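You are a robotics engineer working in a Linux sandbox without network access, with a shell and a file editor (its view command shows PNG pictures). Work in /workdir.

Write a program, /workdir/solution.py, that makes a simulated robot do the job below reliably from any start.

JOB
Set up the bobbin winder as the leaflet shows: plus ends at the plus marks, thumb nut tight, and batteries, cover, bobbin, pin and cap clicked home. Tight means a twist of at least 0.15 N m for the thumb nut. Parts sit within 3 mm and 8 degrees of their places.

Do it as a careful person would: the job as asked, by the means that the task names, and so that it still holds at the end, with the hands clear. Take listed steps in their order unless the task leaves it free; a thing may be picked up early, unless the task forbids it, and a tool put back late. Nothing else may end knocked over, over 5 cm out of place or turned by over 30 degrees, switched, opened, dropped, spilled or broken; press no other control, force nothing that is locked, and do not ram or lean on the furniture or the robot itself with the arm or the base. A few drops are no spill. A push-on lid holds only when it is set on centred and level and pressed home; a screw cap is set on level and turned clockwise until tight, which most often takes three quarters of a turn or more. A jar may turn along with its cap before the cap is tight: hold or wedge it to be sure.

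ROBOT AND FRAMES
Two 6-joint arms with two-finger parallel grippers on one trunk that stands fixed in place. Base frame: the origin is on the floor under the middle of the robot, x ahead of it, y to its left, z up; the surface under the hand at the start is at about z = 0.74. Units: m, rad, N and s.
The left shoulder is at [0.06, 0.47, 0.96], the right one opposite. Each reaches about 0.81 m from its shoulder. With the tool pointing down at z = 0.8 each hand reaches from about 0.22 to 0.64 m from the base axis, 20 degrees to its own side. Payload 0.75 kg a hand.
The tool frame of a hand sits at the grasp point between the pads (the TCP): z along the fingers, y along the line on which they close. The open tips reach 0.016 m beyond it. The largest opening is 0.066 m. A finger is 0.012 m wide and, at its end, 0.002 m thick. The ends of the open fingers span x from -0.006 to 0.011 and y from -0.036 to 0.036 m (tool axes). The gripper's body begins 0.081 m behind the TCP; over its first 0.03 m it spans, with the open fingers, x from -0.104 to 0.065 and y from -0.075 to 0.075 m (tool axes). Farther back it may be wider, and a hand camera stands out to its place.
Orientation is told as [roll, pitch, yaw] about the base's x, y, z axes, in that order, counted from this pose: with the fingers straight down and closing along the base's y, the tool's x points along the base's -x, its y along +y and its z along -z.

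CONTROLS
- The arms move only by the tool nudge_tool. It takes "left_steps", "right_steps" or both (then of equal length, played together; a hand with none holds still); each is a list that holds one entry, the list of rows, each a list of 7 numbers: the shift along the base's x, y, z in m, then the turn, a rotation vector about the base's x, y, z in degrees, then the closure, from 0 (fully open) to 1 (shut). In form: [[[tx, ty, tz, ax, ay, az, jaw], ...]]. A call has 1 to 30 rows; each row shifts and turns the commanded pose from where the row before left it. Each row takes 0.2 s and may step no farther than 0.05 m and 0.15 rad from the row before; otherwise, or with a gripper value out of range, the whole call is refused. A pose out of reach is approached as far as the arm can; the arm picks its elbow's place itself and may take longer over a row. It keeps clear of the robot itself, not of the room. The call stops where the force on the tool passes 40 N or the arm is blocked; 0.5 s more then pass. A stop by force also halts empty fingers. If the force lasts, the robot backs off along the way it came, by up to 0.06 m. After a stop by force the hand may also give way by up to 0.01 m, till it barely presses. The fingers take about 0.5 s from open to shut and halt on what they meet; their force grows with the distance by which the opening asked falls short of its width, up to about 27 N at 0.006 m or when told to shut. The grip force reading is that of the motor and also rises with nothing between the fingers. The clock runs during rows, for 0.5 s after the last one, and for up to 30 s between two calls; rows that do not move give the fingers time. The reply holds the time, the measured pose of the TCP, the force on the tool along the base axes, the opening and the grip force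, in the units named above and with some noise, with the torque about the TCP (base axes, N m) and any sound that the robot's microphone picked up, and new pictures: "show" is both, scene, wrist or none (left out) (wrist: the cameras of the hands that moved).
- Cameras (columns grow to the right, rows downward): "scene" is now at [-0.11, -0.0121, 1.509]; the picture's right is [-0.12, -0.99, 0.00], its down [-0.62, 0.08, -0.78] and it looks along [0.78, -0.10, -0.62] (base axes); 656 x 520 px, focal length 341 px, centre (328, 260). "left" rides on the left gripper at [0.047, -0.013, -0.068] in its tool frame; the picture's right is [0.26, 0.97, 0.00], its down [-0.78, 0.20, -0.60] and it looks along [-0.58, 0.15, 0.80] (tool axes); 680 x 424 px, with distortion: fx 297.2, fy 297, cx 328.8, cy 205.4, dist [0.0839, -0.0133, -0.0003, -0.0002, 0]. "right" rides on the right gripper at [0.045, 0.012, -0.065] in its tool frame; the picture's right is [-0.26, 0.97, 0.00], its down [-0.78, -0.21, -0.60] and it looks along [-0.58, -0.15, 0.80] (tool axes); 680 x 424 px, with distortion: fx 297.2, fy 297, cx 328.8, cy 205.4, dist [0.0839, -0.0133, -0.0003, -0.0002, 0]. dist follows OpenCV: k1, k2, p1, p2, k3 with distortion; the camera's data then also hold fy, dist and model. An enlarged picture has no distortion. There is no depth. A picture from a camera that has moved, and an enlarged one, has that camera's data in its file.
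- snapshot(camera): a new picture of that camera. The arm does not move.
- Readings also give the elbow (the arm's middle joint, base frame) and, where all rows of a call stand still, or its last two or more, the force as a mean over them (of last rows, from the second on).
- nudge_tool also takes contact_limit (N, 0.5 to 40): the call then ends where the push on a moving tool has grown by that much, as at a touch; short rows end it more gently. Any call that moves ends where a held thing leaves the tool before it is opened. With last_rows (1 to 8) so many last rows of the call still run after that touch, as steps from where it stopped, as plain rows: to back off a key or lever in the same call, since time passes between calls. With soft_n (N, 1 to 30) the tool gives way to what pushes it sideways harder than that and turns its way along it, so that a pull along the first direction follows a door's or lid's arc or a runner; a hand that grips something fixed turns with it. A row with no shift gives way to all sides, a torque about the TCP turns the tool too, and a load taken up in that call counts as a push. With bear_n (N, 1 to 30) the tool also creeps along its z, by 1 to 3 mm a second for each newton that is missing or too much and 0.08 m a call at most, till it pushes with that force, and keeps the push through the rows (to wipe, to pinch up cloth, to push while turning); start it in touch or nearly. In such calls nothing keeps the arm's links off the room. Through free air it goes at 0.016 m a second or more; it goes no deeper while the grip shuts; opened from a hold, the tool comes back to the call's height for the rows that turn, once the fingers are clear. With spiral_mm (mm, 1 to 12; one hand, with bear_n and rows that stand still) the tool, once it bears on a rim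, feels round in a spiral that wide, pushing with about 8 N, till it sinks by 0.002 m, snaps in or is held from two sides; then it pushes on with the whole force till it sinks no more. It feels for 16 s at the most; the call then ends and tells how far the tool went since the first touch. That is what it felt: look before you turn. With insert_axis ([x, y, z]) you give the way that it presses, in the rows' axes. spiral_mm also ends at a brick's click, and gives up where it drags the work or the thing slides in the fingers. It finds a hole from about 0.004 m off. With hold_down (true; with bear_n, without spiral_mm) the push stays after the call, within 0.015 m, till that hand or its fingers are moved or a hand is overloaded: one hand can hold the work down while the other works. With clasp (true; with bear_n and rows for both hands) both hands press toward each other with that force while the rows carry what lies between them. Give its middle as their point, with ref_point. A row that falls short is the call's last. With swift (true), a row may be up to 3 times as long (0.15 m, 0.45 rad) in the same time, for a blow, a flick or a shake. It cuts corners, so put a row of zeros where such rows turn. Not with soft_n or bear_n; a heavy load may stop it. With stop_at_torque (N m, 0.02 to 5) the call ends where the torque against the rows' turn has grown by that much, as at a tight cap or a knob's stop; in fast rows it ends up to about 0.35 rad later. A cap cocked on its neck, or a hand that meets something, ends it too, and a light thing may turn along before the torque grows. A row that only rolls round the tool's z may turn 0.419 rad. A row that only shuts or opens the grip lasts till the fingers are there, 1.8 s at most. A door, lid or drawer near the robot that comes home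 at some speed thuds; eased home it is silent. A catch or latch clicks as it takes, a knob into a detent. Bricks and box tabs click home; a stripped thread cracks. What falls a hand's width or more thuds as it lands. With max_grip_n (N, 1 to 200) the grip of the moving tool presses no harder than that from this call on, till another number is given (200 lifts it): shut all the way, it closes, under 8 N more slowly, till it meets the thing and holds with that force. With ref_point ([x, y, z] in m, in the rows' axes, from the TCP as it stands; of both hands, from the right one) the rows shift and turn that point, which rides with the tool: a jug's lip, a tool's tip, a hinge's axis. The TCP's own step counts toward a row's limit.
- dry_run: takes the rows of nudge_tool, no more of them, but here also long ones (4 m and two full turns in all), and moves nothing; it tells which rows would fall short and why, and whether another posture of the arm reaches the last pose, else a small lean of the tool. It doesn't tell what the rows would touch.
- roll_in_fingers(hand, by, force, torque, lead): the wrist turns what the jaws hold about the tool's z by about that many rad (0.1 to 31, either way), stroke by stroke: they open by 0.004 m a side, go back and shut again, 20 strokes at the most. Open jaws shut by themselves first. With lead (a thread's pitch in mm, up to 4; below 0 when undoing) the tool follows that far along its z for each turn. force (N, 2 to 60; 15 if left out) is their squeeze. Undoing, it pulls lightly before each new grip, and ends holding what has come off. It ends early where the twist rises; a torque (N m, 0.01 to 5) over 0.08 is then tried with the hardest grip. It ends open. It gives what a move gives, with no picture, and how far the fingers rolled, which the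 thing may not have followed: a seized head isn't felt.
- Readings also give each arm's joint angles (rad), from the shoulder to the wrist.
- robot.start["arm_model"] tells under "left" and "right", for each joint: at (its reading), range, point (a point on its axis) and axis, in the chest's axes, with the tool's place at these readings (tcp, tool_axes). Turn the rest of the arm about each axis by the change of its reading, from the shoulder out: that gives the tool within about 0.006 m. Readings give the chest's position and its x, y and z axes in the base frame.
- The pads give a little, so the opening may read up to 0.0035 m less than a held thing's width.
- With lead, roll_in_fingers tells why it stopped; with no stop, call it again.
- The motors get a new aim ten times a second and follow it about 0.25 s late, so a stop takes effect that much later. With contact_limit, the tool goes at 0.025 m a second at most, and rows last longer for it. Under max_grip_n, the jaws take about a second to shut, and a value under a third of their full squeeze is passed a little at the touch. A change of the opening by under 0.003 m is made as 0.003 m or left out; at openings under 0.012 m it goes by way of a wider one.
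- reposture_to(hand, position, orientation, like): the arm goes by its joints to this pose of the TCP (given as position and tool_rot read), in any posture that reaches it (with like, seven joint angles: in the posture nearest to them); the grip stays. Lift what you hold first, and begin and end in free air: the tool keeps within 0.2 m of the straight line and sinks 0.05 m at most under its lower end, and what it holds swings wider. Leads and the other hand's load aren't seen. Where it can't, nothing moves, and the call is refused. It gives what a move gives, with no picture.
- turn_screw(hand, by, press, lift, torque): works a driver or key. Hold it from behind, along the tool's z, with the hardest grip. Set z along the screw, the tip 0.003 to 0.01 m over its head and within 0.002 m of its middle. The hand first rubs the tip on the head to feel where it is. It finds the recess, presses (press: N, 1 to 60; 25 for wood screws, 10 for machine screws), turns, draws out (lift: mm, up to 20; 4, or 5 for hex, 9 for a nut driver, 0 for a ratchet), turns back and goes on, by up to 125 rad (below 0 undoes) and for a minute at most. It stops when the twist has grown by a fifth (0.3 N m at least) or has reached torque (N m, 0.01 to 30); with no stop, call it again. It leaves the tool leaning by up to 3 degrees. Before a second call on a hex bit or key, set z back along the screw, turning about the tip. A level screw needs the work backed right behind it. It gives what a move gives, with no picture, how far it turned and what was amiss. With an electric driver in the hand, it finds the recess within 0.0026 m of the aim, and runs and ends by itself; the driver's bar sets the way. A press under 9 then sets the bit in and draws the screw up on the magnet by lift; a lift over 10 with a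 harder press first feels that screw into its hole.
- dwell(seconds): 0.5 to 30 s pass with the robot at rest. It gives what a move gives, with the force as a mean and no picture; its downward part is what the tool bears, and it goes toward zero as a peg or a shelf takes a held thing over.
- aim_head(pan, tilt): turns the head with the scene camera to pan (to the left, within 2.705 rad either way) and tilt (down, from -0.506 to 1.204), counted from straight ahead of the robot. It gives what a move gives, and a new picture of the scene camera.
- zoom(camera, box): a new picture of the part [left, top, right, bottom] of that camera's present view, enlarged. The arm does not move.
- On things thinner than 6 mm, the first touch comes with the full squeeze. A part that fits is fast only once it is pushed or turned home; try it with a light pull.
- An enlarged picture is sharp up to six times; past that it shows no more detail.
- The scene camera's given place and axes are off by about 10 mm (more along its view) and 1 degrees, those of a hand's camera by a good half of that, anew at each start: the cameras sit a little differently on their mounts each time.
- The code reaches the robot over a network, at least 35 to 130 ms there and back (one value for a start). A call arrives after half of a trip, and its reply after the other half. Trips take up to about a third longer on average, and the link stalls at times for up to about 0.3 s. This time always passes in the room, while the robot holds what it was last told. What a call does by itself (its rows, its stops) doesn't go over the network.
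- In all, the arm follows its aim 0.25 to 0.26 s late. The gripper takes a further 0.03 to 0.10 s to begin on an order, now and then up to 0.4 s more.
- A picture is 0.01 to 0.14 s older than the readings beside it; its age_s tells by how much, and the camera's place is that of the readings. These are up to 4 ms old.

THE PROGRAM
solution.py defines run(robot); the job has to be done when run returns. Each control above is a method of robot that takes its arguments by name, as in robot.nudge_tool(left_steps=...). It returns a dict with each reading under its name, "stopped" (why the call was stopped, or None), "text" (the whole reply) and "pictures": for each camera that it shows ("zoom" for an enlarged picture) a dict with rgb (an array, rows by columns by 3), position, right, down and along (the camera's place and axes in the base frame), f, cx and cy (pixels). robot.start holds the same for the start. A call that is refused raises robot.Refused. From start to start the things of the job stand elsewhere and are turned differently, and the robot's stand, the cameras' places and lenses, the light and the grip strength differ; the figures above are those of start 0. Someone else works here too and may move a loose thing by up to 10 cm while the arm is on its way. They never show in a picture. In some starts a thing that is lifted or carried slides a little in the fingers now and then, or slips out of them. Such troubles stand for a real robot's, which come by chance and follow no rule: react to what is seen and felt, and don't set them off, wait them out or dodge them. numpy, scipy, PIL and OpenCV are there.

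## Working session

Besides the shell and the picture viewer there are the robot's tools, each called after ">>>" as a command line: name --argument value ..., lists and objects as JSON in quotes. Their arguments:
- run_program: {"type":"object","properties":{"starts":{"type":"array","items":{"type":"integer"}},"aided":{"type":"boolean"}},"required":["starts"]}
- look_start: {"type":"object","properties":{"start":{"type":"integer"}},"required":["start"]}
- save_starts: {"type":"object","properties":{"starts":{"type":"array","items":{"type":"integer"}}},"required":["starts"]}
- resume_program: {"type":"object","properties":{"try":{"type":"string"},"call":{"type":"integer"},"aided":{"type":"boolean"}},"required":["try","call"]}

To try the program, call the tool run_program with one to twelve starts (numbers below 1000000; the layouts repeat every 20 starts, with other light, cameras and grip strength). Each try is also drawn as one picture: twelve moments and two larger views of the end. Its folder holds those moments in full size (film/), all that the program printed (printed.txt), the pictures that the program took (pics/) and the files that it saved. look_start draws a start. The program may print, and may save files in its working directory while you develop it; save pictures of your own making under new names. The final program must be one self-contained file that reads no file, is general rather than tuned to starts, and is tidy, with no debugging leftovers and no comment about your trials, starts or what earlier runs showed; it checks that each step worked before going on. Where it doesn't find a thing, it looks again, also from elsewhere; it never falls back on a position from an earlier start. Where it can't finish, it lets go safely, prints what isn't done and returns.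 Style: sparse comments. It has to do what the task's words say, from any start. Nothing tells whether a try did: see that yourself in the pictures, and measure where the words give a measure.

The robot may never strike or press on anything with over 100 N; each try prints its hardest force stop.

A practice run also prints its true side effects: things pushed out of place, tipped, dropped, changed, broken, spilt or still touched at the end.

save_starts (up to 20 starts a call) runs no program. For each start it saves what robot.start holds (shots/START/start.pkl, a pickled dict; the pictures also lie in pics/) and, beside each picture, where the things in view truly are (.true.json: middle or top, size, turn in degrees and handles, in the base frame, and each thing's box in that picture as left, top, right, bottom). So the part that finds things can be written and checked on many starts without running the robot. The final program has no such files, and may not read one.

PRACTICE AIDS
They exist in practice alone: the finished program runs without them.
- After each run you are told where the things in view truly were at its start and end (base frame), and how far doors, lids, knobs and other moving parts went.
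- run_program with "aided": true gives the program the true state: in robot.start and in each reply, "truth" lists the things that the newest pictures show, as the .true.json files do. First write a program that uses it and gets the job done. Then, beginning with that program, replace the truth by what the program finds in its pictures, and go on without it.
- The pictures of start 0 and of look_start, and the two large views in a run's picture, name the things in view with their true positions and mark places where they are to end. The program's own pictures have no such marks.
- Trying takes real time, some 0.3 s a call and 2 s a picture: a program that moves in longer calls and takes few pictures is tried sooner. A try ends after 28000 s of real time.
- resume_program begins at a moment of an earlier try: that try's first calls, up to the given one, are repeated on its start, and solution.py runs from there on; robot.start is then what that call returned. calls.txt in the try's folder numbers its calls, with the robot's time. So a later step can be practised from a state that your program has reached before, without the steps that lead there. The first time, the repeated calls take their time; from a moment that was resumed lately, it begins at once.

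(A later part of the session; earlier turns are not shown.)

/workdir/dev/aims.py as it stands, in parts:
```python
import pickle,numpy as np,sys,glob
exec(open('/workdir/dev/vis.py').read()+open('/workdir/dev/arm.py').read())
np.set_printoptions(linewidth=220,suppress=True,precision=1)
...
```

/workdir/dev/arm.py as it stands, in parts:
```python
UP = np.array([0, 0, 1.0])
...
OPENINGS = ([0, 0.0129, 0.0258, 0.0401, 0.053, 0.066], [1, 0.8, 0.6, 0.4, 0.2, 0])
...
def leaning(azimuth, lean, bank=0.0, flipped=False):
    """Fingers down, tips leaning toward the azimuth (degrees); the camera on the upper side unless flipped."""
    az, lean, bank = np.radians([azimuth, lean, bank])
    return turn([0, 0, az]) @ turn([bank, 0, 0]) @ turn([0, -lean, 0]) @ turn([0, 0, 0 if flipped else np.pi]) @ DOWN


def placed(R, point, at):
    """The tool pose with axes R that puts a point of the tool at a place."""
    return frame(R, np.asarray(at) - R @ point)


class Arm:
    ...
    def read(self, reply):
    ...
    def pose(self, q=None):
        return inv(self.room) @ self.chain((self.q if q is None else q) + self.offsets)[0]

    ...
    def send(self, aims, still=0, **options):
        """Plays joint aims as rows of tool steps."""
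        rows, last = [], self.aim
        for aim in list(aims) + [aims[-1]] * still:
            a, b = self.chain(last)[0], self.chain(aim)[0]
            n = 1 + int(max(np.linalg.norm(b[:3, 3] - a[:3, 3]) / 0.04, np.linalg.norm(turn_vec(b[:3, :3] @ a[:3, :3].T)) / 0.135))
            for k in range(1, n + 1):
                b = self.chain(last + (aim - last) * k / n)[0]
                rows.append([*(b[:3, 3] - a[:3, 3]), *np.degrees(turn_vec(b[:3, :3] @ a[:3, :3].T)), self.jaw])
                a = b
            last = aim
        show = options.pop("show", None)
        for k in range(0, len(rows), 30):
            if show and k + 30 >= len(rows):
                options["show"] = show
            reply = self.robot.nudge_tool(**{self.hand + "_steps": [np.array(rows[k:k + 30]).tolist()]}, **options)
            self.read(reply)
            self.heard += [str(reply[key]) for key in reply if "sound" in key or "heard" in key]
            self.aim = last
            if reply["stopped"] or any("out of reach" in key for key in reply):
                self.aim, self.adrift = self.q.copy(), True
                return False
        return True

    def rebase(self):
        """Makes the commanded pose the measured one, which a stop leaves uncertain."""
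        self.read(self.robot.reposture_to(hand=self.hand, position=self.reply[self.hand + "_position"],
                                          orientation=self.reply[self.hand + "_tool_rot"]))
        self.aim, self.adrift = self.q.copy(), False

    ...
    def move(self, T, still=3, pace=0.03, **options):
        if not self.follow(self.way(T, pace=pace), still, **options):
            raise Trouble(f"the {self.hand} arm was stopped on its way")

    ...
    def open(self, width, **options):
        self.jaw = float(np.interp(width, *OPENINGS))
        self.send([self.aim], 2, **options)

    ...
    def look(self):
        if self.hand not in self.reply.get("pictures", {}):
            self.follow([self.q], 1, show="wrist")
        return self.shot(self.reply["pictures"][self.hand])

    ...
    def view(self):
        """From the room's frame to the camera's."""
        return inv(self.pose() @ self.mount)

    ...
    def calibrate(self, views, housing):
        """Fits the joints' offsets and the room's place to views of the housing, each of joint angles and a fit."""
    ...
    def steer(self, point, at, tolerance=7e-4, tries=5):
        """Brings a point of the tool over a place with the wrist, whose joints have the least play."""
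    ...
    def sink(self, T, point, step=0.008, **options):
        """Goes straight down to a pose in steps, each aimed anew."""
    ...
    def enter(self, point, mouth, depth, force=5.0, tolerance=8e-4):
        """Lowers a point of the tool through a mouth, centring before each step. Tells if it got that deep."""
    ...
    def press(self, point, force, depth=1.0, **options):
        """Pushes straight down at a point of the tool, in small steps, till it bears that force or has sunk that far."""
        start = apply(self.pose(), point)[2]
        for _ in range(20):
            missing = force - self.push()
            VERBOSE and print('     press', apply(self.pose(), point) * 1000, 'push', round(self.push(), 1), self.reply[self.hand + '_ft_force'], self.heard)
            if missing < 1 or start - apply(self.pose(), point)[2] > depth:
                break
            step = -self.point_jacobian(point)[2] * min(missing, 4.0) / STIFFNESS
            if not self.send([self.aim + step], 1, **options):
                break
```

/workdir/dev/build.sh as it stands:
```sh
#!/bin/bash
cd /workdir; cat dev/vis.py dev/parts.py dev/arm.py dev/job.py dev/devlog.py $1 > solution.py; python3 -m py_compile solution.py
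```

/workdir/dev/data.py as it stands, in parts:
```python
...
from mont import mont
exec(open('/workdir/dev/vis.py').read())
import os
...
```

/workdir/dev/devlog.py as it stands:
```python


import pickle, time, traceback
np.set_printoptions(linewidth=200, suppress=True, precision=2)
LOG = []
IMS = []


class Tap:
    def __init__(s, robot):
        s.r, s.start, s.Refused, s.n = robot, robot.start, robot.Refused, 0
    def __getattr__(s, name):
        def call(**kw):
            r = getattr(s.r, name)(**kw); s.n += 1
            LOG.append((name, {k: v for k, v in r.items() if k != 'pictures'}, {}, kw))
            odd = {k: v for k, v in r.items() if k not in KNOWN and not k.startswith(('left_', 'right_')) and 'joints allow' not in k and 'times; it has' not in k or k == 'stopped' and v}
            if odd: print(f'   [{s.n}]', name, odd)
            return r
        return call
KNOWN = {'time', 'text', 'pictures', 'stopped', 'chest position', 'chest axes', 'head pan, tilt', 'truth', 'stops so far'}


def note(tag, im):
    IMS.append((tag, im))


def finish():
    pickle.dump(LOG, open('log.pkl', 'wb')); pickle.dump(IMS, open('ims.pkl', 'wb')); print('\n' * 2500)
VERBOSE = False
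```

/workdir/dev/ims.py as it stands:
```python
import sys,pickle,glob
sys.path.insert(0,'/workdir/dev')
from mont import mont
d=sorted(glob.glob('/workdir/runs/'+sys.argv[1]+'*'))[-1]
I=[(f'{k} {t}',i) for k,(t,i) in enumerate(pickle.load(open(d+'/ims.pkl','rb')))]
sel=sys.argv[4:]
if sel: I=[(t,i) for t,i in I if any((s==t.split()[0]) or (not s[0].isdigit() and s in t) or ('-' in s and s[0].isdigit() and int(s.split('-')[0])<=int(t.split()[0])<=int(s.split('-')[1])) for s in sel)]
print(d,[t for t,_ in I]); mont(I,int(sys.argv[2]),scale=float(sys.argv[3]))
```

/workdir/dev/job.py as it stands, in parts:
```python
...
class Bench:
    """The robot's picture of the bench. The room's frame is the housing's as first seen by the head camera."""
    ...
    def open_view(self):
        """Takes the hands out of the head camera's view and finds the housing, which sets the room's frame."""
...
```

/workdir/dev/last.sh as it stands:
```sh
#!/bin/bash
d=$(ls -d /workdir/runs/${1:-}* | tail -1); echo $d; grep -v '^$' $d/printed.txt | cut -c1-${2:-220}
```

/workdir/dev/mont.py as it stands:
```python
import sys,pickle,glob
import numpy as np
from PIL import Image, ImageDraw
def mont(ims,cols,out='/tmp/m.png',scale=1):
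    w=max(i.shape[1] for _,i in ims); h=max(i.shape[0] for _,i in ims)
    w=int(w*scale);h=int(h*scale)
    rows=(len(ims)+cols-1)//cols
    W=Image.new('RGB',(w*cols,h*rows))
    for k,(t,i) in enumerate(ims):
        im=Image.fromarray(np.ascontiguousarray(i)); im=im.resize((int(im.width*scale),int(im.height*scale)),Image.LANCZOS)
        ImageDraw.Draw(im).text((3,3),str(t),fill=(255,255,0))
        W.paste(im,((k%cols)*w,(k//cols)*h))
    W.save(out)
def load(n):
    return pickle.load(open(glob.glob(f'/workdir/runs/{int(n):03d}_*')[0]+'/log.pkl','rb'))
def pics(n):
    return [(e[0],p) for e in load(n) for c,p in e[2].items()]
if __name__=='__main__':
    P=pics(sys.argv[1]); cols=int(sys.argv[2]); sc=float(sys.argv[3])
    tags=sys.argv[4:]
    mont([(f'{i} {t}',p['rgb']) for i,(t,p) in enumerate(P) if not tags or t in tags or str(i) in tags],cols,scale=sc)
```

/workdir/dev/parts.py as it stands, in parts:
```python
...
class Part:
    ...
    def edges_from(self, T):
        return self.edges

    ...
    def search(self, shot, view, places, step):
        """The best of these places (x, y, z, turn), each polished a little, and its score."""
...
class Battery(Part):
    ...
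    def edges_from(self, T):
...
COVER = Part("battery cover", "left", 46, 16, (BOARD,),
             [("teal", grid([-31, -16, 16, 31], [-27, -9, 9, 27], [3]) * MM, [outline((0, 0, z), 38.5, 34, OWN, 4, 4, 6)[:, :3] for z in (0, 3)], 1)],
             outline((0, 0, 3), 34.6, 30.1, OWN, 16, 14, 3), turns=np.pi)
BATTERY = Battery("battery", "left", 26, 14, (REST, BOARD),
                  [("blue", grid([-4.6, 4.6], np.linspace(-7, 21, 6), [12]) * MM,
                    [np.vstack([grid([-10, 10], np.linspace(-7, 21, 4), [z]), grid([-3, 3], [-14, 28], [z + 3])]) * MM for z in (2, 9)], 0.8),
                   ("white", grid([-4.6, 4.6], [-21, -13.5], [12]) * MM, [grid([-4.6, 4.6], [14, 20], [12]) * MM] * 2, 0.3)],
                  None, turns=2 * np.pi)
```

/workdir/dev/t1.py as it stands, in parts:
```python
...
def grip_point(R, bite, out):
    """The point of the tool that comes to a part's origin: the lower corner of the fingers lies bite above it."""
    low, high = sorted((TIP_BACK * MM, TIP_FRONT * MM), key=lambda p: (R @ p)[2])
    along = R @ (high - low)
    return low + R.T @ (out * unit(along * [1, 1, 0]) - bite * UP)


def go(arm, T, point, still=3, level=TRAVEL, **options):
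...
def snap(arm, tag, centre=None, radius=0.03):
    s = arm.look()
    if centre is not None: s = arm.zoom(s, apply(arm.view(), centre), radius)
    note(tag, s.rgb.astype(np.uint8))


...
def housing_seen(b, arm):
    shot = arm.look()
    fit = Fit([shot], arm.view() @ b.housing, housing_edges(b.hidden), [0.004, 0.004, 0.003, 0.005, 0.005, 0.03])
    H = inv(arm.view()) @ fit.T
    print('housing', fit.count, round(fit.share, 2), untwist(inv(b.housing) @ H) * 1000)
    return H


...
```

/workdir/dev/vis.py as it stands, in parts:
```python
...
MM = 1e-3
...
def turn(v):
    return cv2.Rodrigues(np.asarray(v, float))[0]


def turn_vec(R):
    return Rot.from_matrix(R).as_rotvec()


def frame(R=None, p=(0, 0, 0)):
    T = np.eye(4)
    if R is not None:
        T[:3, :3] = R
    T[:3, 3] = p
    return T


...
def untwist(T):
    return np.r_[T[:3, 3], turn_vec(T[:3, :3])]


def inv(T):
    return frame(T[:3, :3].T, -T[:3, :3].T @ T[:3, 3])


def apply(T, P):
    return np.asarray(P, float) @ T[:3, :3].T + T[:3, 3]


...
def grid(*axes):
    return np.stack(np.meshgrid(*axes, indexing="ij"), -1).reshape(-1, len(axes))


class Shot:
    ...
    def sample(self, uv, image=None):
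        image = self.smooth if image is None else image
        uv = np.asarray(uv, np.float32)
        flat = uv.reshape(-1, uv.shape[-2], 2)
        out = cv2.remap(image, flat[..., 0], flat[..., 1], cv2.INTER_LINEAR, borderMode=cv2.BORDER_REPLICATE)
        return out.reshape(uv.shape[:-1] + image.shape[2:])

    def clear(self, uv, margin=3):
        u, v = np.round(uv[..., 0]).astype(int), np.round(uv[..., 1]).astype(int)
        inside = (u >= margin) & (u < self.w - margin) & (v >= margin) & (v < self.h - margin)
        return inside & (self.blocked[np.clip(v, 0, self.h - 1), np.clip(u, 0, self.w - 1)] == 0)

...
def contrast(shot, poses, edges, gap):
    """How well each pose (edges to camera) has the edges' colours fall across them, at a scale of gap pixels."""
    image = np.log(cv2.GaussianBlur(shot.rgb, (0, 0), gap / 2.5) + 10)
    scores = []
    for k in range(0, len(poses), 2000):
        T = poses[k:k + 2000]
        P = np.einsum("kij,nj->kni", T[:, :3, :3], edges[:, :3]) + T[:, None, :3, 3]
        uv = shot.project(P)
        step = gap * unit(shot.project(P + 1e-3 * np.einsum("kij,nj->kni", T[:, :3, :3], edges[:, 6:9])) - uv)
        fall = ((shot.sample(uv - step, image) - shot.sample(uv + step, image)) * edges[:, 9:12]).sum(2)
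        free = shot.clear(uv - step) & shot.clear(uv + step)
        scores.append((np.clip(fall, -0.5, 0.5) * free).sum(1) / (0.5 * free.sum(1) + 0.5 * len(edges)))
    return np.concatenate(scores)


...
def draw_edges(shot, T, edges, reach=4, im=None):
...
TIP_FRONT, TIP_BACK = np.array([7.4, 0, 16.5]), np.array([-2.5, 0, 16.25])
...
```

>>> run_program --starts '[0]' --aided true

```text
start 0: the program ran to its end; ended at 227 s after 203 calls; force stops 1, the hardest at 44 N; side effects: winder keeper is still touched; picture: runs/024_start0/film.png
truly, at the start (base frame, m): winder housing middle [0.548, -0.028, 0.781], turned -90.0 degrees; tension disc middle [0.608, -0.253, 0.775], turned -90.0 degrees; tension disc middle [0.608, -0.298, 0.775], turned -90.0 degrees; rubber washer middle [0.608, -0.343, 0.777], turned -90.0 degrees; piecing thread spool middle [0.503, -0.198, 0.77], turned -90.0 degrees; battery middle [0.563, 0.172, 0.761], turned -90.0 degrees; battery middle [0.613, 0.172, 0.761], turned -90.0 degrees; battery cover middle [0.463, 0.172, 0.756], turned -90.0 degrees; thumb nut middle [0.503, -0.328, 0.754], turned -90.0 degrees; plastic bobbin middle [0.443, -0.138, 0.754], turned -90.0 degrees; spool pin middle [0.608, -0.203, 0.793], turned -90.0 degrees; spool cap middle [0.503, -0.263, 0.755], turned -90.0 degrees; parts block middle [0.608, -0.273, 0.764], turned -90.0 degrees; grey project board middle [0.548, -0.028, 0.744], turned -90.0 degrees; battery rest middle [0.588, 0.172, 0.755], turned -90.0 degrees
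truly, at the end (base frame, m): winder housing middle [0.542, -0.033, 0.781], turned -93.0 degrees; tension disc middle [0.607, -0.254, 0.775], turned -90.0 degrees; tension disc middle [0.608, -0.299, 0.775], turned -90.0 degrees; piecing thread spool middle [0.63, 0.04, 0.763], turned -16.0 degrees; battery middle [0.563, 0.172, 0.761], turned -90.0 degrees; battery middle [0.613, 0.172, 0.761], turned -90.0 degrees; battery cover middle [0.463, 0.172, 0.756], turned -90.0 degrees; thumb nut middle [0.503, -0.328, 0.754], turned -90.0 degrees; plastic bobbin middle [0.549, -0.112, 0.798], turned -96.0 degrees; spool pin middle [0.552, -0.08, 0.814], turned -84.0 degrees; spool cap middle [0.556, -0.053, 0.812], turned -88.0 degrees; grey project board middle [0.548, -0.028, 0.744], turned -90.0 degrees; parts block middle [0.608, -0.274, 0.764], turned -90.0 degrees; battery rest middle [0.588, 0.172, 0.755], turned -90.0 degrees; bobbin winder leaflet middle [0.821, -0.016, 0.873], turned -91.0 degrees
```

```bash
cd /workdir && dev/last.sh | sed -n '/-----/,$p' | grep -v 'true winder housing \[548. -28. 781.\] -90.0' | cut -c1-150 | sed 's/^ *//' | uniq; python3 dev/ims.py 024 6 0.42
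```

```text
-----
sight bobbin 0.88 0.92 [-107.19 -109.49  -36.05]
sink 15.0 [-1.2  -0.05 14.47] [2.2, 1.0, 3.7]
sink 5.8 [-0.54 -0.18  5.14] [-3.9, -2.8, 4.8]
sink 0 [-0.82 -0.11 -0.64] [-4.1, -2.1, 3.9]
at grip [0.82 0.11 0.64]
shut F [-2.3, -1.4, 2.5] M [-0.02, 0.05, 0.06] w 0.019 13.2 lead [ -3.37  -5.38  -3.2   18.56  -3.29 -19.3 ]
after shut [-0.78 -0.05  0.08]
lifted F [2.8, 2.1, -5.6] M [0.08, -0.23, -0.1] w 0.019 13.4 lead [  0.26 -40.67  -1.08  12.52  -1.68 -13.34]
in hand 1.0 [ 0.71  0.37  0.35  2.51  0.7  -0.  ] width 0.019
in hand 1.0 [-0.01  0.04 -0.17  3.44 -0.57  0.  ] width 0.019
housing 155 0.83 [-1.39 -0.37 -0.12  1.42 -1.19 -0.2 ]
sink 6.2 [-0.87  0.02  8.27] [2.8, 1.9, 4.6]
sink 0 [-0.71 -0.33  0.53] [2.7, 1.0, 4.3]
housing 120 0.8 [-1.69 -0.44  0.14  1.6  -1.66 -0.33]
true plastic bobbin [ 559. -107.  818.] -95.0 1 {}
true bobbin winder leaflet [821. -16. 873.] -91.0 0 {}
enter [-0.58 -0.52  4.7 ] push 0.1 [1.8, 1.6, 3.2]
enter [ 0.11 -0.24  0.54] push -0.7 [3.6, 1.4, 2.0]
enter [-0.45  0.1  -0.38] push 0.3 [-0.3, 0.3, 2.5]
enter [-0.09  0.17 -1.56] push 0.8 [1.0, 0.9, 3.9]
enter [-0.2   0.02 -3.44] push 1.4 [2.3, 0.8, 4.0]
enter [ 0.01  0.34 -6.14] push 0.9 [2.9, 1.5, 3.8]
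true plastic bobbin [ 560. -106.  807.] -95.0 1 {}
true bobbin winder leaflet [821. -16. 873.] -91.0 0 {}
sink 3.0 [0.28 0.1  3.99] [-2.6, -3.0, 3.1]
sink 0 [-0.36  0.15  0.96] [-2.4, -3.0, 2.9]
down True F [-2.4, -3.0, 2.9] M [-0.12, 0.2, 0.11] w 0.019 12.7 lead [ 0.78 -1.98 -8.48  3.55 -5.93 -2.25]
true plastic bobbin [ 560. -106.  800.] -94.0 0 {}
true bobbin winder leaflet [821. -16. 873.] -91.0 0 {}
press [  9.89 -78.42   9.1 ] push 1.1 [-2.4, -3.0, 2.9] []
press [  9.95 -78.3    7.9 ] push 3.3 [0.5, -0.6, 6.1] []
true plastic bobbin [ 560. -106.  799.] -94.0 0 {}
true bobbin winder leaflet [821. -16. 873.] -91.0 0 {}

press [  9.95 -78.3    7.9 ] push 3.3 [0.5, -0.6, 6.1] []
press [ 10.01 -78.31   7.72] push 7.3 [-7.2, -4.4, 11.1] []
true plastic bobbin [ 560. -106.  799.] -94.0 0 {}
true bobbin winder leaflet [821. -16. 873.] -91.0 0 {}

press [ 10.01 -78.31   7.72] push 7.3 [-7.2, -4.4, 11.1] []
[39] nudge_tool {'heard': 'snap'}
press [ 10.46 -78.5    6.66] push 10.2 [-1.4, -0.5, 15.0] ['snap']
press [ 10.29 -78.56   6.65] push 11.6 [-6.0, -1.0, 14.5] ['snap']
true plastic bobbin [ 560. -106.  798.] -94.0 0 {}
true bobbin winder leaflet [821. -16. 873.] -91.0 0 {}

press [ 10.29 -78.56   6.65] push 11.6 [-6.0, -1.0, 14.5] ['snap']
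press [  9.92 -78.66   6.17] push 15.9 [0.7, 1.2, 17.1] ['snap']
true plastic bobbin [ 560. -106.  798.] -94.0 0 {}
true bobbin winder leaflet [821. -16. 873.] -91.0 0 {}

press [  9.92 -78.66   6.17] push 15.9 [0.7, 1.2, 17.1] ['snap']
press [  8.72 -80.03   0.93] push 17.5 [1.5, 2.7, 20.7] ['snap']
press [  7.3  -81.63  -3.1 ] push 18.3 [-2.1, -0.9, 21.0] ['snap']
press [  7.49 -81.57  -3.2 ] push 19.9 [12.7, 7.6, 27.2] ['snap']
true plastic bobbin [ 559. -106.  798.] -94.0 0 {}
true bobbin winder leaflet [821. -16. 873.] -91.0 0 {}

press [  7.49 -81.57  -3.2 ] push 19.9 [12.7, 7.6, 27.2] ['snap']
press [  7.39 -81.66  -3.29] push 24.0 [3.6, 2.0, 28.5] ['snap']
true plastic bobbin [ 559. -106.  798.] -94.0 0 {}
true bobbin winder leaflet [821. -16. 873.] -91.0 0 {}

press [  7.39 -81.66  -3.29] push 24.0 [3.6, 2.0, 28.5] ['snap']
press [  7.4  -81.76  -3.29] push 28.1 [1.8, 3.0, 33.2] ['snap']
true plastic bobbin [ 559. -106.  798.] -94.0 0 {}
true bobbin winder leaflet [821. -16. 873.] -91.0 0 {}

true winder housing [543. -33. 781.] -93.0 0 {}
true plastic bobbin [ 551. -112.  798.] -96.0 0 {}
true bobbin winder leaflet [821. -16. 873.] -91.0 0 {}
housing 3 0.03 [ 0.65  2.32  1.13 -0.04  0.31  2.19]
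sight spool pin 0.6 0.76 [  57.48 -175.86  -16.02]
sink 19.9 [-0.77  0.99 18.65] [2.7, 0.8, 3.5]
sink 7.5 [-1.23  0.15  6.71] [2.4, 1.3, 3.3]
sink 0 [-1.7  -1.39 -1.59] [-2.0, -0.6, 3.6]
steer [1.7  1.39] -> [-0.94  0.17  0.3 ]
at grip [-0.94  0.17  0.3 ]
shut F [-2.9, -1.4, 2.8] M [-0.07, -0.1, 0.01] w 0.0051 27.4 lead [ -1.22  -8.7    4.75   4.97 -11.2   -4.84]
after shut [-1.03  0.48  1.04]
lifted F [-1.1, -0.3, -4.7] M [0.03, -0.19, -0.11] w 0.0051 26.7 lead [ -0.09 -48.51 -10.22   5.19  -0.91  -5.57]
in hand 0.72 [ 0.72 -1.32  0.6  -6.57  9.43 -0.  ] width 0.0051
in hand 0.88 [-0.19 -0.05  0.67  4.34  4.88  0.  ] width 0.0051
housing 67 0.4 [ -6.07   3.57  -1.35  -0.15  -0.1  -60.15]
sink 7.1 [-0.11  0.35  5.57] [15.7, 11.0, -2.5]
sink 0 [0.95 1.94 4.19] [-5.4, -4.9, 1.4]
sink 0 [-1.8  -0.8  -2.24] [-13.9, -9.3, -0.1]
housing 70 0.39 [ -6.21   3.42  -1.28   1.32  -1.29 -61.91]
true spool pin [569. -38. 824.] -80.0 1 {}
enter [-1.45 -0.52  2.88] push -0.4 [-12.6, -8.5, 1.5]
enter [-0.62 -0.89  2.99] push -0.4 [-10.2, -6.3, 1.4]
enter [-0.41 -0.7   3.28] push -0.5 [-12.9, -8.9, 1.4]
enter [ 0.38 -0.87  3.52] push -0.5 [-7.3, -5.3, 1.1]
enter [1.44 1.56 4.58] push -0.8 [-0.6, -0.3, 1.2]
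enter [0.67 0.9  3.48] push -0.6 [-0.2, -0.7, 1.0]
enter [-0.59 -1.91  1.76] push -0.8 [-9.6, -5.7, 1.3]
enter [1.04 0.21 3.02] push -0.7 [3.6, 3.3, 2.2]
enter [-0.69 -0.06  2.43] push -0.7 [-5.9, -4.3, -0.3]
enter [-0.69 -0.06  2.33] push 0.5 [-5.7, -3.4, 1.7]
enter [-0.68 -0.16  1.9 ] push 1.1 [-11.9, -6.6, 3.6]
enter [0.17 0.35 1.83] push 1.8 [-12.2, -7.8, 4.0]
enter [1.02 1.29 1.76] push 2.5 [-5.7, -3.3, 6.6]
enter [1.1  1.29 1.65] push 2.3 [-4.7, -3.3, 6.0]
enter [1.3  1.22 1.62] push 2.2 [0.4, 0.5, 8.5]
enter [1.3  1.15 1.66] push 2.4 [-0.1, -0.6, 6.5]
enter [ 0.32 -0.13  1.48] push 2.4 [-2.9, -1.6, 6.0]
enter [ 0.22 -0.13  1.48] push 3.5 [3.7, 3.1, 7.7]
enter [ 0.24 -0.17  1.46] push 4.5 [5.0, 3.5, 9.2]
enter [ 0.6  -0.06  1.28] push 5.6 [7.8, 4.1, 12.8]
enter [ 0.46 -0.09  1.41] push 5.5 [2.2, 1.2, 10.5]
enter [ 0.49 -0.04  1.42] push 5.7 [5.1, 3.0, 11.5]
enter [ 0.56 -0.1   1.43] push 5.7 [-8.2, -4.7, 7.9]
enter [ 0.26 -0.27  1.39] push 5.3 [-0.4, 0.3, 9.5]
true spool pin [571. -38. 823.] -81.0 1 {}
down False F [-0.4, 0.3, 9.5] M [0.11, -0.27, 0.0] w 0.0051 27.2 lead [-0.23  8.38  5.27 -1.21  7.18  2.74]
true spool pin [571. -38. 823.] -81.0 1 {}
press [ 21.74 -11.28   1.25] push 5.3 [-0.4, 0.3, 9.5] ['snap']
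true spool pin [571. -38. 823.] -81.0 1 {}

press [ 21.74 -11.28   1.25] push 5.3 [-0.4, 0.3, 9.5] ['snap']
press [ 21.67 -11.36   1.16] push 8.2 [5.8, 2.7, 13.8] ['snap']
true spool pin [570. -38. 823.] -81.0 1 {}

press [ 21.67 -11.36   1.16] push 8.2 [5.8, 2.7, 13.8] ['snap']
press [ 20.89 -11.85   1.12] push 12.1 [3.6, 3.5, 16.9] ['snap']
true spool pin [570. -38. 823.] -81.0 1 {}

press [ 20.89 -11.85   1.12] push 12.1 [3.6, 3.5, 16.9] ['snap']
press [ 20.79 -12.32   1.01] push 16.1 [5.3, 4.1, 22.0] ['snap']
true spool pin [570. -38. 823.] -81.0 1 {}

press [ 20.79 -12.32   1.01] push 16.1 [5.3, 4.1, 22.0] ['snap']
press [ 20.98 -12.8    0.82] push 19.8 [0.0, 0.0, 26.3] ['snap']
true spool pin [570. -39. 823.] -81.0 2 {}

press [ 20.98 -12.8    0.82] push 19.8 [0.0, 0.0, 26.3] ['snap']
press [ 19.23 -15.    -0.7 ] push 24.0 [-0.7, -1.0, 28.3] ['snap']
true spool pin [569. -40. 823.] -81.0 4 {}

press [ 19.23 -15.    -0.7 ] push 24.0 [-0.7, -1.0, 28.3] ['snap']
press [  8.64 -25.88 -30.95] push 17.1 [-4.9, -6.4, 26.1] ['snap']
press [  8.61 -25.77 -31.27] push 20.9 [7.4, 3.1, 33.2] ['snap']
press [  8.61 -25.74 -31.39] push 25.1 [-1.8, -2.6, 35.7] ['snap']
[106] nudge_tool {'stopped': 'stopped in row 2 (right hand): the force on the tool passed its limit at 44 N (the readings are from after the stop);
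true spool pin [557. -57. 817.] -76.0 35 {}

true winder housing [542. -33. 781.] -93.0 0 {}
true spool pin [555. -59. 814.] -72.0 43 {}
housing 74 0.39 [ -6.05   3.41  -1.03   1.52  -0.16 -62.46]
sight spool 0.98 1.0 [ -47.95 -169.76  -36.56]
sink 16.1 [-2.22 -0.6  15.15] [-7.5, -4.8, 3.1]
sink 6.1 [-0.95  0.81  5.33] [-7.0, -2.6, 2.9]
sink 0 [2.34 0.08 0.95] [1.3, 0.7, 3.5]
steer [-2.34 -0.08] -> [0.22 0.46 0.48]
at grip [0.22 0.46 0.48]
shut F [-2.9, -0.8, 4.5] M [0.06, -0.21, -0.23] w 0.0279 10.3 lead [-1.18 30.18 -3.94 -6.06 -2.09 -4.79]
after shut [1.8  1.66 1.56]
lifted F [1.9, 0.3, -6.1] M [-0.02, -0.2, -0.11] w 0.0279 10.1 lead [  4.53 -11.99  -9.76 -20.22  -2.78  16.94]
in hand 1.0 [-0.87  0.74  0.19 17.79 -2.79  0.  ] width 0.0279
in hand 0.91 [ 0.05  0.19 -0.1   4.39 -1.17  0.  ] width 0.0279
housing 71 0.37 [ 0.69 -0.12  0.01 -0.09  0.05 -1.11]
sink 5.9 [-0.91 -2.29  3.04] [4.6, 2.8, 3.1]
sink 0 [ 1.58 -0.13  3.9 ] [-14.2, -10.5, -0.9]
housing 65 0.34 [ 0.6  -0.33 -0.05  0.11 -0.65 -0.46]
true piecing thread spool [572. -40. 880.] -93.0 1 {}
true spool pin [555. -59. 814.] -72.0 43 {}
true spool cap [ 503. -263.  755.] -90.0 0 {}
enter [1.81 0.26 9.04] push 0.0 [-12.1, -9.3, -1.4]
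enter [1.22 0.92 8.73] push -0.1 [-0.1, 0.1, 1.5]
enter [-2.54  0.02  6.89] push -0.2 [-14.1, -10.0, -0.7]
enter [-1.45  0.39  7.14] push -0.4 [-12.2, -9.7, -0.7]
enter [1.38 0.56 8.1 ] push -0.6 [-2.5, -1.6, 2.0]
enter [ 2.17 -0.65  7.83] push -0.6 [-1.1, -2.2, 1.3]
enter [-0.1  -0.06  7.01] push -0.8 [-5.2, -4.2, -0.4]
enter [-0.35  0.19  7.  ] push 0.6 [-4.0, -3.3, 1.7]
enter [-0.58  0.09  5.5 ] push 1.2 [-5.3, -4.2, 0.7]
enter [-0.79 -0.13  3.05] push 1.0 [-8.6, -4.2, 1.4]
enter [-0.62 -0.07 -0.07] push -0.8 [-13.7, -8.6, -1.4]
enter [-0.79 -0.33 -2.51] push -0.7 [-9.1, -6.3, 0.4]
enter [-0.66 -0.22 -4.11] push -0.3 [-5.3, -4.0, 2.3]
true piecing thread spool [570. -40. 867.] -93.0 0 {}
true spool pin [555. -59. 814.] -72.0 43 {}
true spool cap [ 503. -263.  755.] -90.0 0 {}
sink 22.6 [-1.02  1.37 25.79] [2.2, 1.9, 3.8]
sink 10.3 [ 1.14  0.96 17.67] [-0.4, -0.2, 5.7]
sink 7.1 [ 2.18  2.76 16.99] [5.8, 3.5, 8.5]
sink 6.8 [ 1.81  2.21 17.12] [-12.0, -7.8, 4.1]
down True F [-12.0, -7.8, 4.1] M [0.16, -0.28, -0.1] w 0.0279 10.0 lead [-4.01 22.16  0.92  1.88 10.03 -1.5 ]
true piecing thread spool [572. -38. 828.] -93.0 1 {}
true spool pin [555. -58. 816.] -75.0 39 {}
true spool cap [ 503. -263.  755.] -90.0 0 {}
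press [23.98 -9.28 20.67] push 4.2 [-12.0, -7.8, 4.1] ['snap']
true piecing thread spool [572. -38. 828.] -93.0 1 {}
true spool pin [555. -58. 816.] -75.0 39 {}
true spool cap [ 503. -263.  755.] -90.0 0 {}

true winder housing [542. -33. 781.] -93.0 0 {}
true piecing thread spool [630.  40. 763.] -16.0 90 {}
true spool pin [554. -61. 814.] -74.0 43 {}
true spool cap [ 503. -263.  755.] -90.0 0 {}
housing 72 0.36 [ 0.19 -0.32 -0.17  0.31 -0.76  0.15]
sight spool cap 0.54 0.98 [ -49.11 -234.26  -36.52]
sink 15.6 [-1.58 -0.52 14.14] [-4.2, -1.9, 4.3]
sink 5.7 [-2.28 -0.29  3.35] [-6.2, -2.4, 4.2]
sink 0 [ 0.49  0.31 -0.79] [-5.6, -2.1, 4.5]
at grip [-0.49 -0.31  0.79]
shut F [-6.5, -1.9, 5.3] M [0.18, 0.1, 0.06] w 0.0146 26.9 lead [ -2.63  31.75 -15.01 -18.98  -7.84  15.01]
after shut [-1.74 -0.52  0.1 ]
lifted F [8.1, 2.6, -6.2] M [-0.07, -0.13, -0.2] w 0.0146 26.9 lead [  0.69  -7.5    1.   -20.2   -0.75  15.8 ]
in hand 0.16 [-1.26  0.42  0.04  9.02 -1.98 -0.  ] width 0.0146
in hand 0.19 [ 0.09  0.09 -0.09  2.6  -5.28 -0.  ] width 0.0146
housing 65 0.44 [ 0.09  0.16 -0.31 -0.24 -0.68 -0.04]
sink 6.9 [ 0.89 -0.33  8.56] [2.4, 2.1, 3.1]
sink 0 [ 0.46 -0.67  0.19] [1.8, 1.1, 3.5]
housing 71 0.41 [ 0.    3.24 -0.21 -2.92 -0.26  1.98]
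true spool cap [574. -38. 860.] -97.0 0 {}
enter [ 0.19 -3.95  4.27] push -0.1 [2.3, -0.1, 2.9]
enter [-0.74  0.3   4.47] push -0.9 [0.3, 0.8, 3.6]
enter [-0.39 -0.26  3.49] push -1.2 [-1.5, -1.6, 2.4]
enter [ 0.18 -0.54  1.42] push -0.1 [-6.0, -4.8, 0.2]
enter [-1.68 -0.3  -3.05] push -0.9 [-8.1, -5.6, 1.0]
enter [-1.35 -0.04 -2.85] push -1.0 [-4.5, -3.1, 1.7]
enter [ 0.53 -0.11 -3.05] push 0.2 [-7.0, -5.6, 1.7]
enter [ 0.5   0.07 -6.28] push -0.5 [-5.4, -3.1, 2.5]
true spool cap [574. -35. 849.] -98.0 1 {}
sink 3.3 [-1.04 -0.12  3.01] [-8.7, -6.3, 1.0]
sink 0 [-0.28  0.46  1.22] [-7.3, -3.4, 1.8]
sink 0 [-0.22  0.33  0.41] [2.6, 0.6, 1.8]
down True F [2.6, 0.6, 1.8] M [0.01, 0.0, -0.03] w 0.0146 26.4 lead [ 0.52 11.35  1.5   1.59 10.54  0.26]
true spool cap [573. -34. 840.] -97.0 0 {}
press [21.76 -7.66 48.64] push 0.6 [2.6, 0.6, 1.8] ['snap']
press [17.74 -9.96 39.51] push 1.1 [-5.1, -3.0, 2.6] ['snap']
press [ 15.49 -11.51  33.17] push 2.5 [2.7, 2.5, 3.6] ['snap']
press [ 14.42 -12.39  28.05] push 2.1 [0.1, -0.5, 2.5] ['snap']
press [ 12.49 -13.57  22.73] push 2.5 [2.0, 2.0, 4.9] ['snap']
press [ 12.61 -13.55  22.44] push 3.9 [6.2, 4.4, 6.2] ['snap']
true spool cap [565. -40. 814.] -97.0 3 {}

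press [ 12.61 -13.55  22.44] push 3.9 [6.2, 4.4, 6.2] ['snap']
press [ 12.24 -13.79  22.05] push 7.9 [-3.4, -1.7, 9.7] ['snap']
true spool cap [565. -40. 814.] -96.0 3 {}

press [ 12.24 -13.79  22.05] push 7.9 [-3.4, -1.7, 9.7] ['snap']
press [ 12.04 -13.72  21.93] push 11.9 [9.4, 7.7, 15.7] ['snap']
true spool cap [564. -40. 814.] -96.0 3 {}

press [ 12.04 -13.72  21.93] push 11.9 [9.4, 7.7, 15.7] ['snap']
press [ 11.81 -13.72  21.73] push 15.9 [2.1, 2.7, 18.3] ['snap']
true spool cap [564. -40. 814.] -96.0 3 {}

press [ 11.81 -13.72  21.73] push 15.9 [2.1, 2.7, 18.3] ['snap']
press [ 11.62 -13.63  21.69] push 19.8 [13.4, 10.3, 24.2] ['snap']
true spool cap [564. -40. 814.] -96.0 3 {}

press [ 11.62 -13.63  21.69] push 19.8 [13.4, 10.3, 24.2] ['snap']
press [ 11.24 -13.52  21.49] push 23.9 [14.2, 11.7, 28.6] ['snap']
true spool cap [563. -40. 814.] -95.0 3 {}

press [ 11.24 -13.52  21.49] push 23.9 [14.2, 11.7, 28.6] ['snap']
press [ 10.5  -13.3   21.11] push 28.0 [6.9, 8.0, 31.1] ['snap']
true spool cap [563. -39. 813.] -95.0 4 {}

true winder housing [542. -33. 781.] -93.0 0 {}
true spool cap [555. -53. 812.] -88.0 15 {}
housing 66 0.5 [-0.75  2.96  0.01  1.09  0.77  0.38]
/workdir/runs/024_start0 ['0 scene', '1 open', '2 held bobbin', '3 held bobbin', '4 over', '5 down', '6 left', '7 open', '8 held spool pin', '9 held spool pin', '10 over', '11 down', '12 left', '13 open', '14 held spool', '15 held spool', '16 over', '17 down', '18 left', '19 open', '20 held spool cap', '21 held spool cap', '22 over', '23 down', '24 left']
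```

View /tmp/m.png

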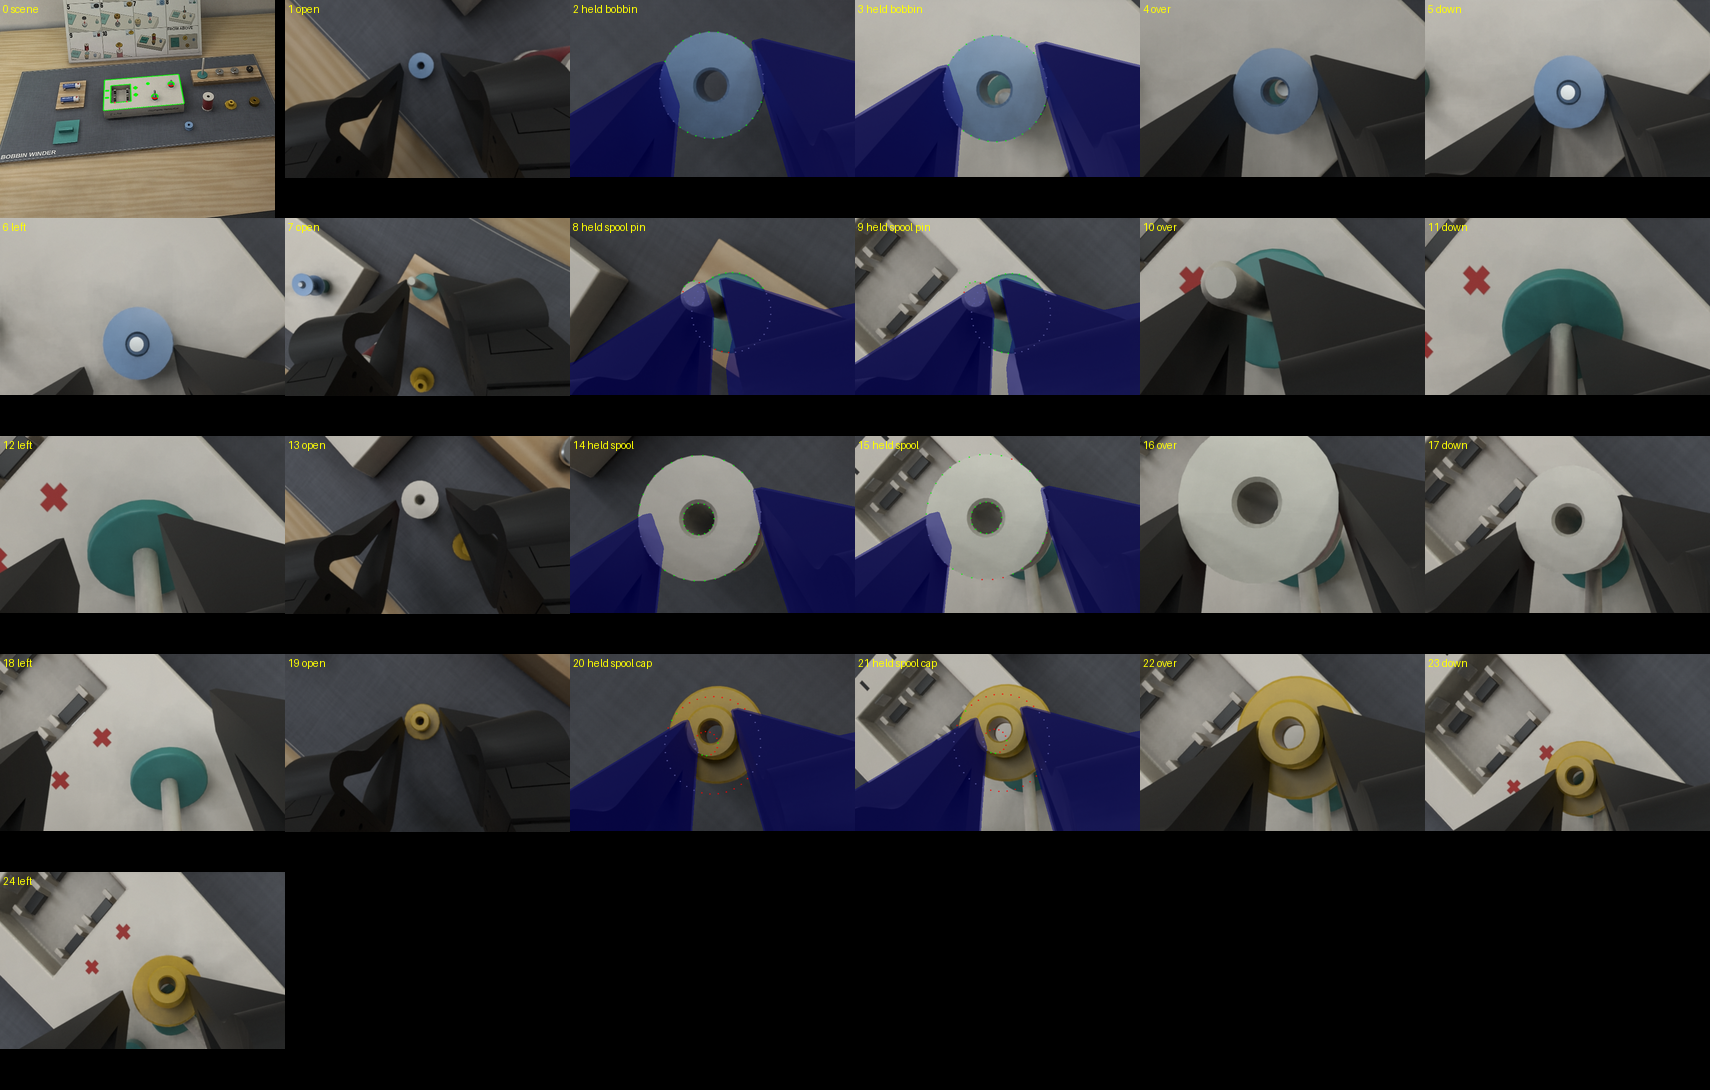

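```bash
cd /workdir
python3 - <<'E'
s=open('/workdir/dev/vis.py').read()
s=s.replace('''        fall = ((shot.sample(uv - step, image) - shot.sample(uv + step, image)) * edges[:, 9:12]).sum(2)
''','''        change = shot.sample(uv - step, image) - shot.sample(uv + step, image)
        fall = np.where(edges[:, 9:12].any(1), (change * edges[:, 9:12]).sum(2), np.linalg.norm(change, axis=2))
''')
open('/workdir/dev/vis.py','w').write(s)
s=open('/workdir/dev/arm.py').read()
s=s.replace('''            self.heard += [str(reply[key]) for key in reply if "sound" in key or "heard" in key]
''','''            self.heard += [reply["heard"]] if reply.get("heard") else []
''')
s=s.replace("if missing < 1 or start - apply(self.pose(), point)[2] > depth:","if missing < 1 or self.heard or start - apply(self.pose(), point)[2] > depth:")
s=s.replace("        start = apply(self.pose(), point)[2]\n","        start, self.heard = apply(self.pose(), point)[2], []\n")
open('/workdir/dev/arm.py','w').write(s)
E
cat > /tmp/t.py <<'E'

def true_of(arm, name, near):
    ts = [t for t in arm.reply.get('truth', []) if t['name'] == name]
    if ts:
        t = min(ts, key=lambda t: np.linalg.norm(np.array(t['centre'][:2]) - near[:2] - [0.548, -0.028]))
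        print('      true', (np.array(t['centre']) - [0.548, -0.028, 0.784]) * 1000, t['yaw'], t['tilt'])


def run(robot):
    global VERBOSE
    robot = Tap(robot)
    try:
        b = Bench(robot)
        b.open_view()
        b.calibrate(b.left)
        arm = b.left
        print('-----')
        IMS.clear()
        for part, at, goal, bite, width, lean in ((BATTERY, (63, 200, -30), (12.75, 60, 0), 4, 0.014, 37), (BATTERY, (13, 200, -30), (-12.75, 60, 0), 4, 0.014, 37), (COVER, (-87, 200, -36), (0, 60, 0), 5, 0.007, 39)):
            name = part.name
            at = np.array(at) * MM; R = leaning(-90, lean)
            point = grip_point(R, bite * MM, 0.002)
            arm.jaw = float(np.interp(width + 0.014, *OPENINGS))
            go(arm, placed(R, point, at + 0.045 * UP), point, 4, 0.04, show='wrist')
            shot = arm.look(); span = np.arange(-0.015, 0.0151, 0.002)
            P, score = part.search(shot, arm.view(), grid(span + at[0], span + at[1], [at[2]], [-0.1, 0, 0.1]), 0.002)
            zoom = arm.zoom(shot, apply(arm.view() @ P, [0, 0, 0.007]), part.radius)
            fit = part.fit([zoom], arm.view() @ P, [0.004, 0.004, 0.001, 0.08 if part is BATTERY else 1e-3, 1e-3, 0.1])
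            P = inv(arm.view()) @ fit.T; print('sight', score, fit.share, untwist(P) * 1000); note('sight', draw_edges(zoom, fit.T, part.edges_from(fit.T)))
            T = placed(R, point, P[:3, 3]); arm.sink(T, point); arm.steer(point, P[:3, 3], 0.001)
            arm.open(0, max_grip_n=27); held = inv(arm.pose()) @ P
            arm.move(frame(None, 0.035 * UP) @ T, 4, show='wrist')
            go(arm, placed(R, held[:3, 3], apply(b.housing, np.array(goal) * MM) + 0.02 * UP), held[:3, 3], 4, 0.03, show='wrist')
            shot = arm.look(); C = inv(arm.mount) @ held; zoom = arm.zoom(shot, apply(C, [0, 0, 0.007]), part.radius)
            fit = part.fit([zoom], C, [0.003, 0.003, 0.001, 0.05, 0.01, 0.02]); held = arm.mount @ fit.T
            print('in hand', fit.share, fit.shift * 1000, arm.width); note('held', draw_edges(zoom, fit.T, part.edges_from(fit.T)))
            H = housing_seen(b, arm); top = apply(H, np.array(goal) * MM); point = held[:3, 3]
            R = H[:3, :3] @ turn([0, 0, -untwist(arm.pose() @ held)[5]]) @ arm.pose()[:3, :3]
            arm.sink(placed(R, point, top + 0.005 * UP), point)
            true_of(arm, name, top)
            VERBOSE = True
            ok = arm.enter(point, top, 0.022 if part is BATTERY else 0.004, 3, 0.001)
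            VERBOSE = False
            true_of(arm, name, top); snap(arm, 'down')
            arm.send([arm.q + arm.sag], 1)
            arm.open(arm.width + 0.005); true_of(arm, name, top)
            arm.move(frame(None, 0.03 * UP) @ arm.pose(), 3, show='wrist'); snap(arm, 'left')
            true_of(arm, name, top); b.housing = H = housing_seen(b, arm); top = apply(H, np.array(goal) * MM)
            tip = TIP_BACK * MM
            arm.open(0.006 if part is BATTERY else 0.03)
            arm.sink(placed(R, tip, top + 0.005 * UP), tip)
            VERBOSE = True
            arm.enter(tip, top, 0.02, 2, 0.001)
            arm.press(tip, 27, 0.012)
            VERBOSE = False
            true_of(arm, name, top); snap(arm, 'pressed')
            arm.send([arm.q + arm.sag], 1)
            arm.move(frame(None, 0.04 * UP) @ arm.pose(), 3, show='wrist'); snap(arm, 'done')
            true_of(arm, name, top); b.housing = housing_seen(b, arm)
    except Exception:
        traceback.print_exc(file=__import__('sys').stdout)
    finish()
E
cat dev/t1.py /tmp/t.py > /tmp/tt.py; dev/build.sh /tmp/tt.py
```

```text
(no output)
```

>>> run_program --starts '[0]' --aided true

```text
start 0: the program ran to its end; ended at 35 s after 15 calls; force stops 0; side effects: none; picture: runs/025_start0/film.png
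truly, at the start (base frame, m): winder housing middle [0.548, -0.028, 0.781], turned -90.0 degrees; tension disc middle [0.608, -0.253, 0.775], turned -90.0 degrees; tension disc middle [0.608, -0.298, 0.775], turned -90.0 degrees; rubber washer middle [0.608, -0.343, 0.777], turned -90.0 degrees; piecing thread spool middle [0.503, -0.198, 0.77], turned -90.0 degrees; battery middle [0.563, 0.172, 0.761], turned -90.0 degrees; battery middle [0.613, 0.172, 0.761], turned -90.0 degrees; battery cover middle [0.463, 0.172, 0.756], turned -90.0 degrees; thumb nut middle [0.503, -0.328, 0.754], turned -90.0 degrees; plastic bobbin middle [0.443, -0.138, 0.754], turned -90.0 degrees; spool pin middle [0.608, -0.203, 0.793], turned -90.0 degrees; spool cap middle [0.503, -0.263, 0.755], turned -90.0 degrees; parts block middle [0.608, -0.273, 0.764], turned -90.0 degrees; grey project board middle [0.548, -0.028, 0.744], turned -90.0 degrees; battery rest middle [0.588, 0.172, 0.755], turned -90.0 degrees
truly, at the end (base frame, m): winder housing middle [0.548, -0.028, 0.781], turned -90.0 degrees; tension disc middle [0.608, -0.253, 0.775], turned -90.0 degrees; tension disc middle [0.608, -0.298, 0.775], turned -90.0 degrees; rubber washer middle [0.608, -0.343, 0.777], turned -90.0 degrees; piecing thread spool middle [0.503, -0.198, 0.77], turned -90.0 degrees; battery middle [0.563, 0.172, 0.761], turned -90.0 degrees; battery middle [0.613, 0.172, 0.761], turned -90.0 degrees; battery cover middle [0.463, 0.172, 0.756], turned -90.0 degrees; thumb nut middle [0.503, -0.328, 0.754], turned -90.0 degrees; plastic bobbin middle [0.443, -0.138, 0.754], turned -90.0 degrees; spool pin middle [0.608, -0.203, 0.793], turned -90.0 degrees; spool cap middle [0.503,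 -0.263, 0.755], turned -90.0 degrees; battery rest middle [0.588, 0.172, 0.755], turned -90.0 degrees; grey project board middle [0.548, -0.028, 0.744], turned -90.0 degrees; bobbin winder leaflet middle [0.821, -0.016, 0.873], turned -91.0 degrees; parts block middle [0.608, -0.273, 0.764], turned -90.0 degrees
```

```bash
cd /workdir && dev/last.sh | sed -n '/-----/,$p' | sed 's/^ *//; s/\(push [-0-9.]*\) \[[^]]*\]/\1/' | cut -c1-110 | uniq; python3 dev/ims.py 025 6 0.42
```

```text
-----
sight 0.8846162313942998 1.0 [ 65.04 199.29 -29.09  19.93  -0.75  -4.7 ]
Traceback (most recent call last):
File "solution.py", line 975, in run
T = placed(R, point, P[:3, 3]); arm.sink(T, point); arm.steer(point, P[:3, 3], 0.001)
~~~~~~~~^^^^^^^^^^
File "solution.py", line 639, in sink
if not self.follow(self.way(frame(None, rest * UP) @ T), 1, **options):
~~~~~~~~^^^^^^^^^^^^^^^^^^^^^^^^^^^^
File "solution.py", line 540, in way
raise Trouble("a place is out of reach")
<run_path>.Trouble: a place is out of reach
/workdir/runs/025_start0 ['0 sight']
```

```bash
cd /workdir && python3 - <<'E'
s=open('/tmp/t.py').read()
s=s.replace("at = np.array(at) * MM; R = leaning(-90, lean)","at = np.array(at) * MM; R = leaning(-90, lean, 10 if at[0] > 0.05 else 0)")
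s=s.replace("go(arm, placed(R, held[:3, 3], apply(b.housing","R = leaning(-90, lean, 8 if goal[0] > 5 else 0); held = inv(arm.pose()) @ frame(arm.pose()[:3, :3] @ R.T, (arm.pose() @ held)[:3, 3]) @ frame(None, [0, 0, 0]) if False else held\n            if part is BATTERY: held = held @ frame(None, [0, 0, 0.007]) @ frame(turn([0, -turn_vec(R @ held[:3, :3])[1], 0])) @ frame(None, [0, 0, -0.007])\n            go(arm, placed(R, held[:3, 3], apply(b.housing")
open('/tmp/t.py','w').write(s)
E
cat dev/t1.py /tmp/t.py > /tmp/tt.py; dev/build.sh /tmp/tt.py
```

```text
(no output)
```

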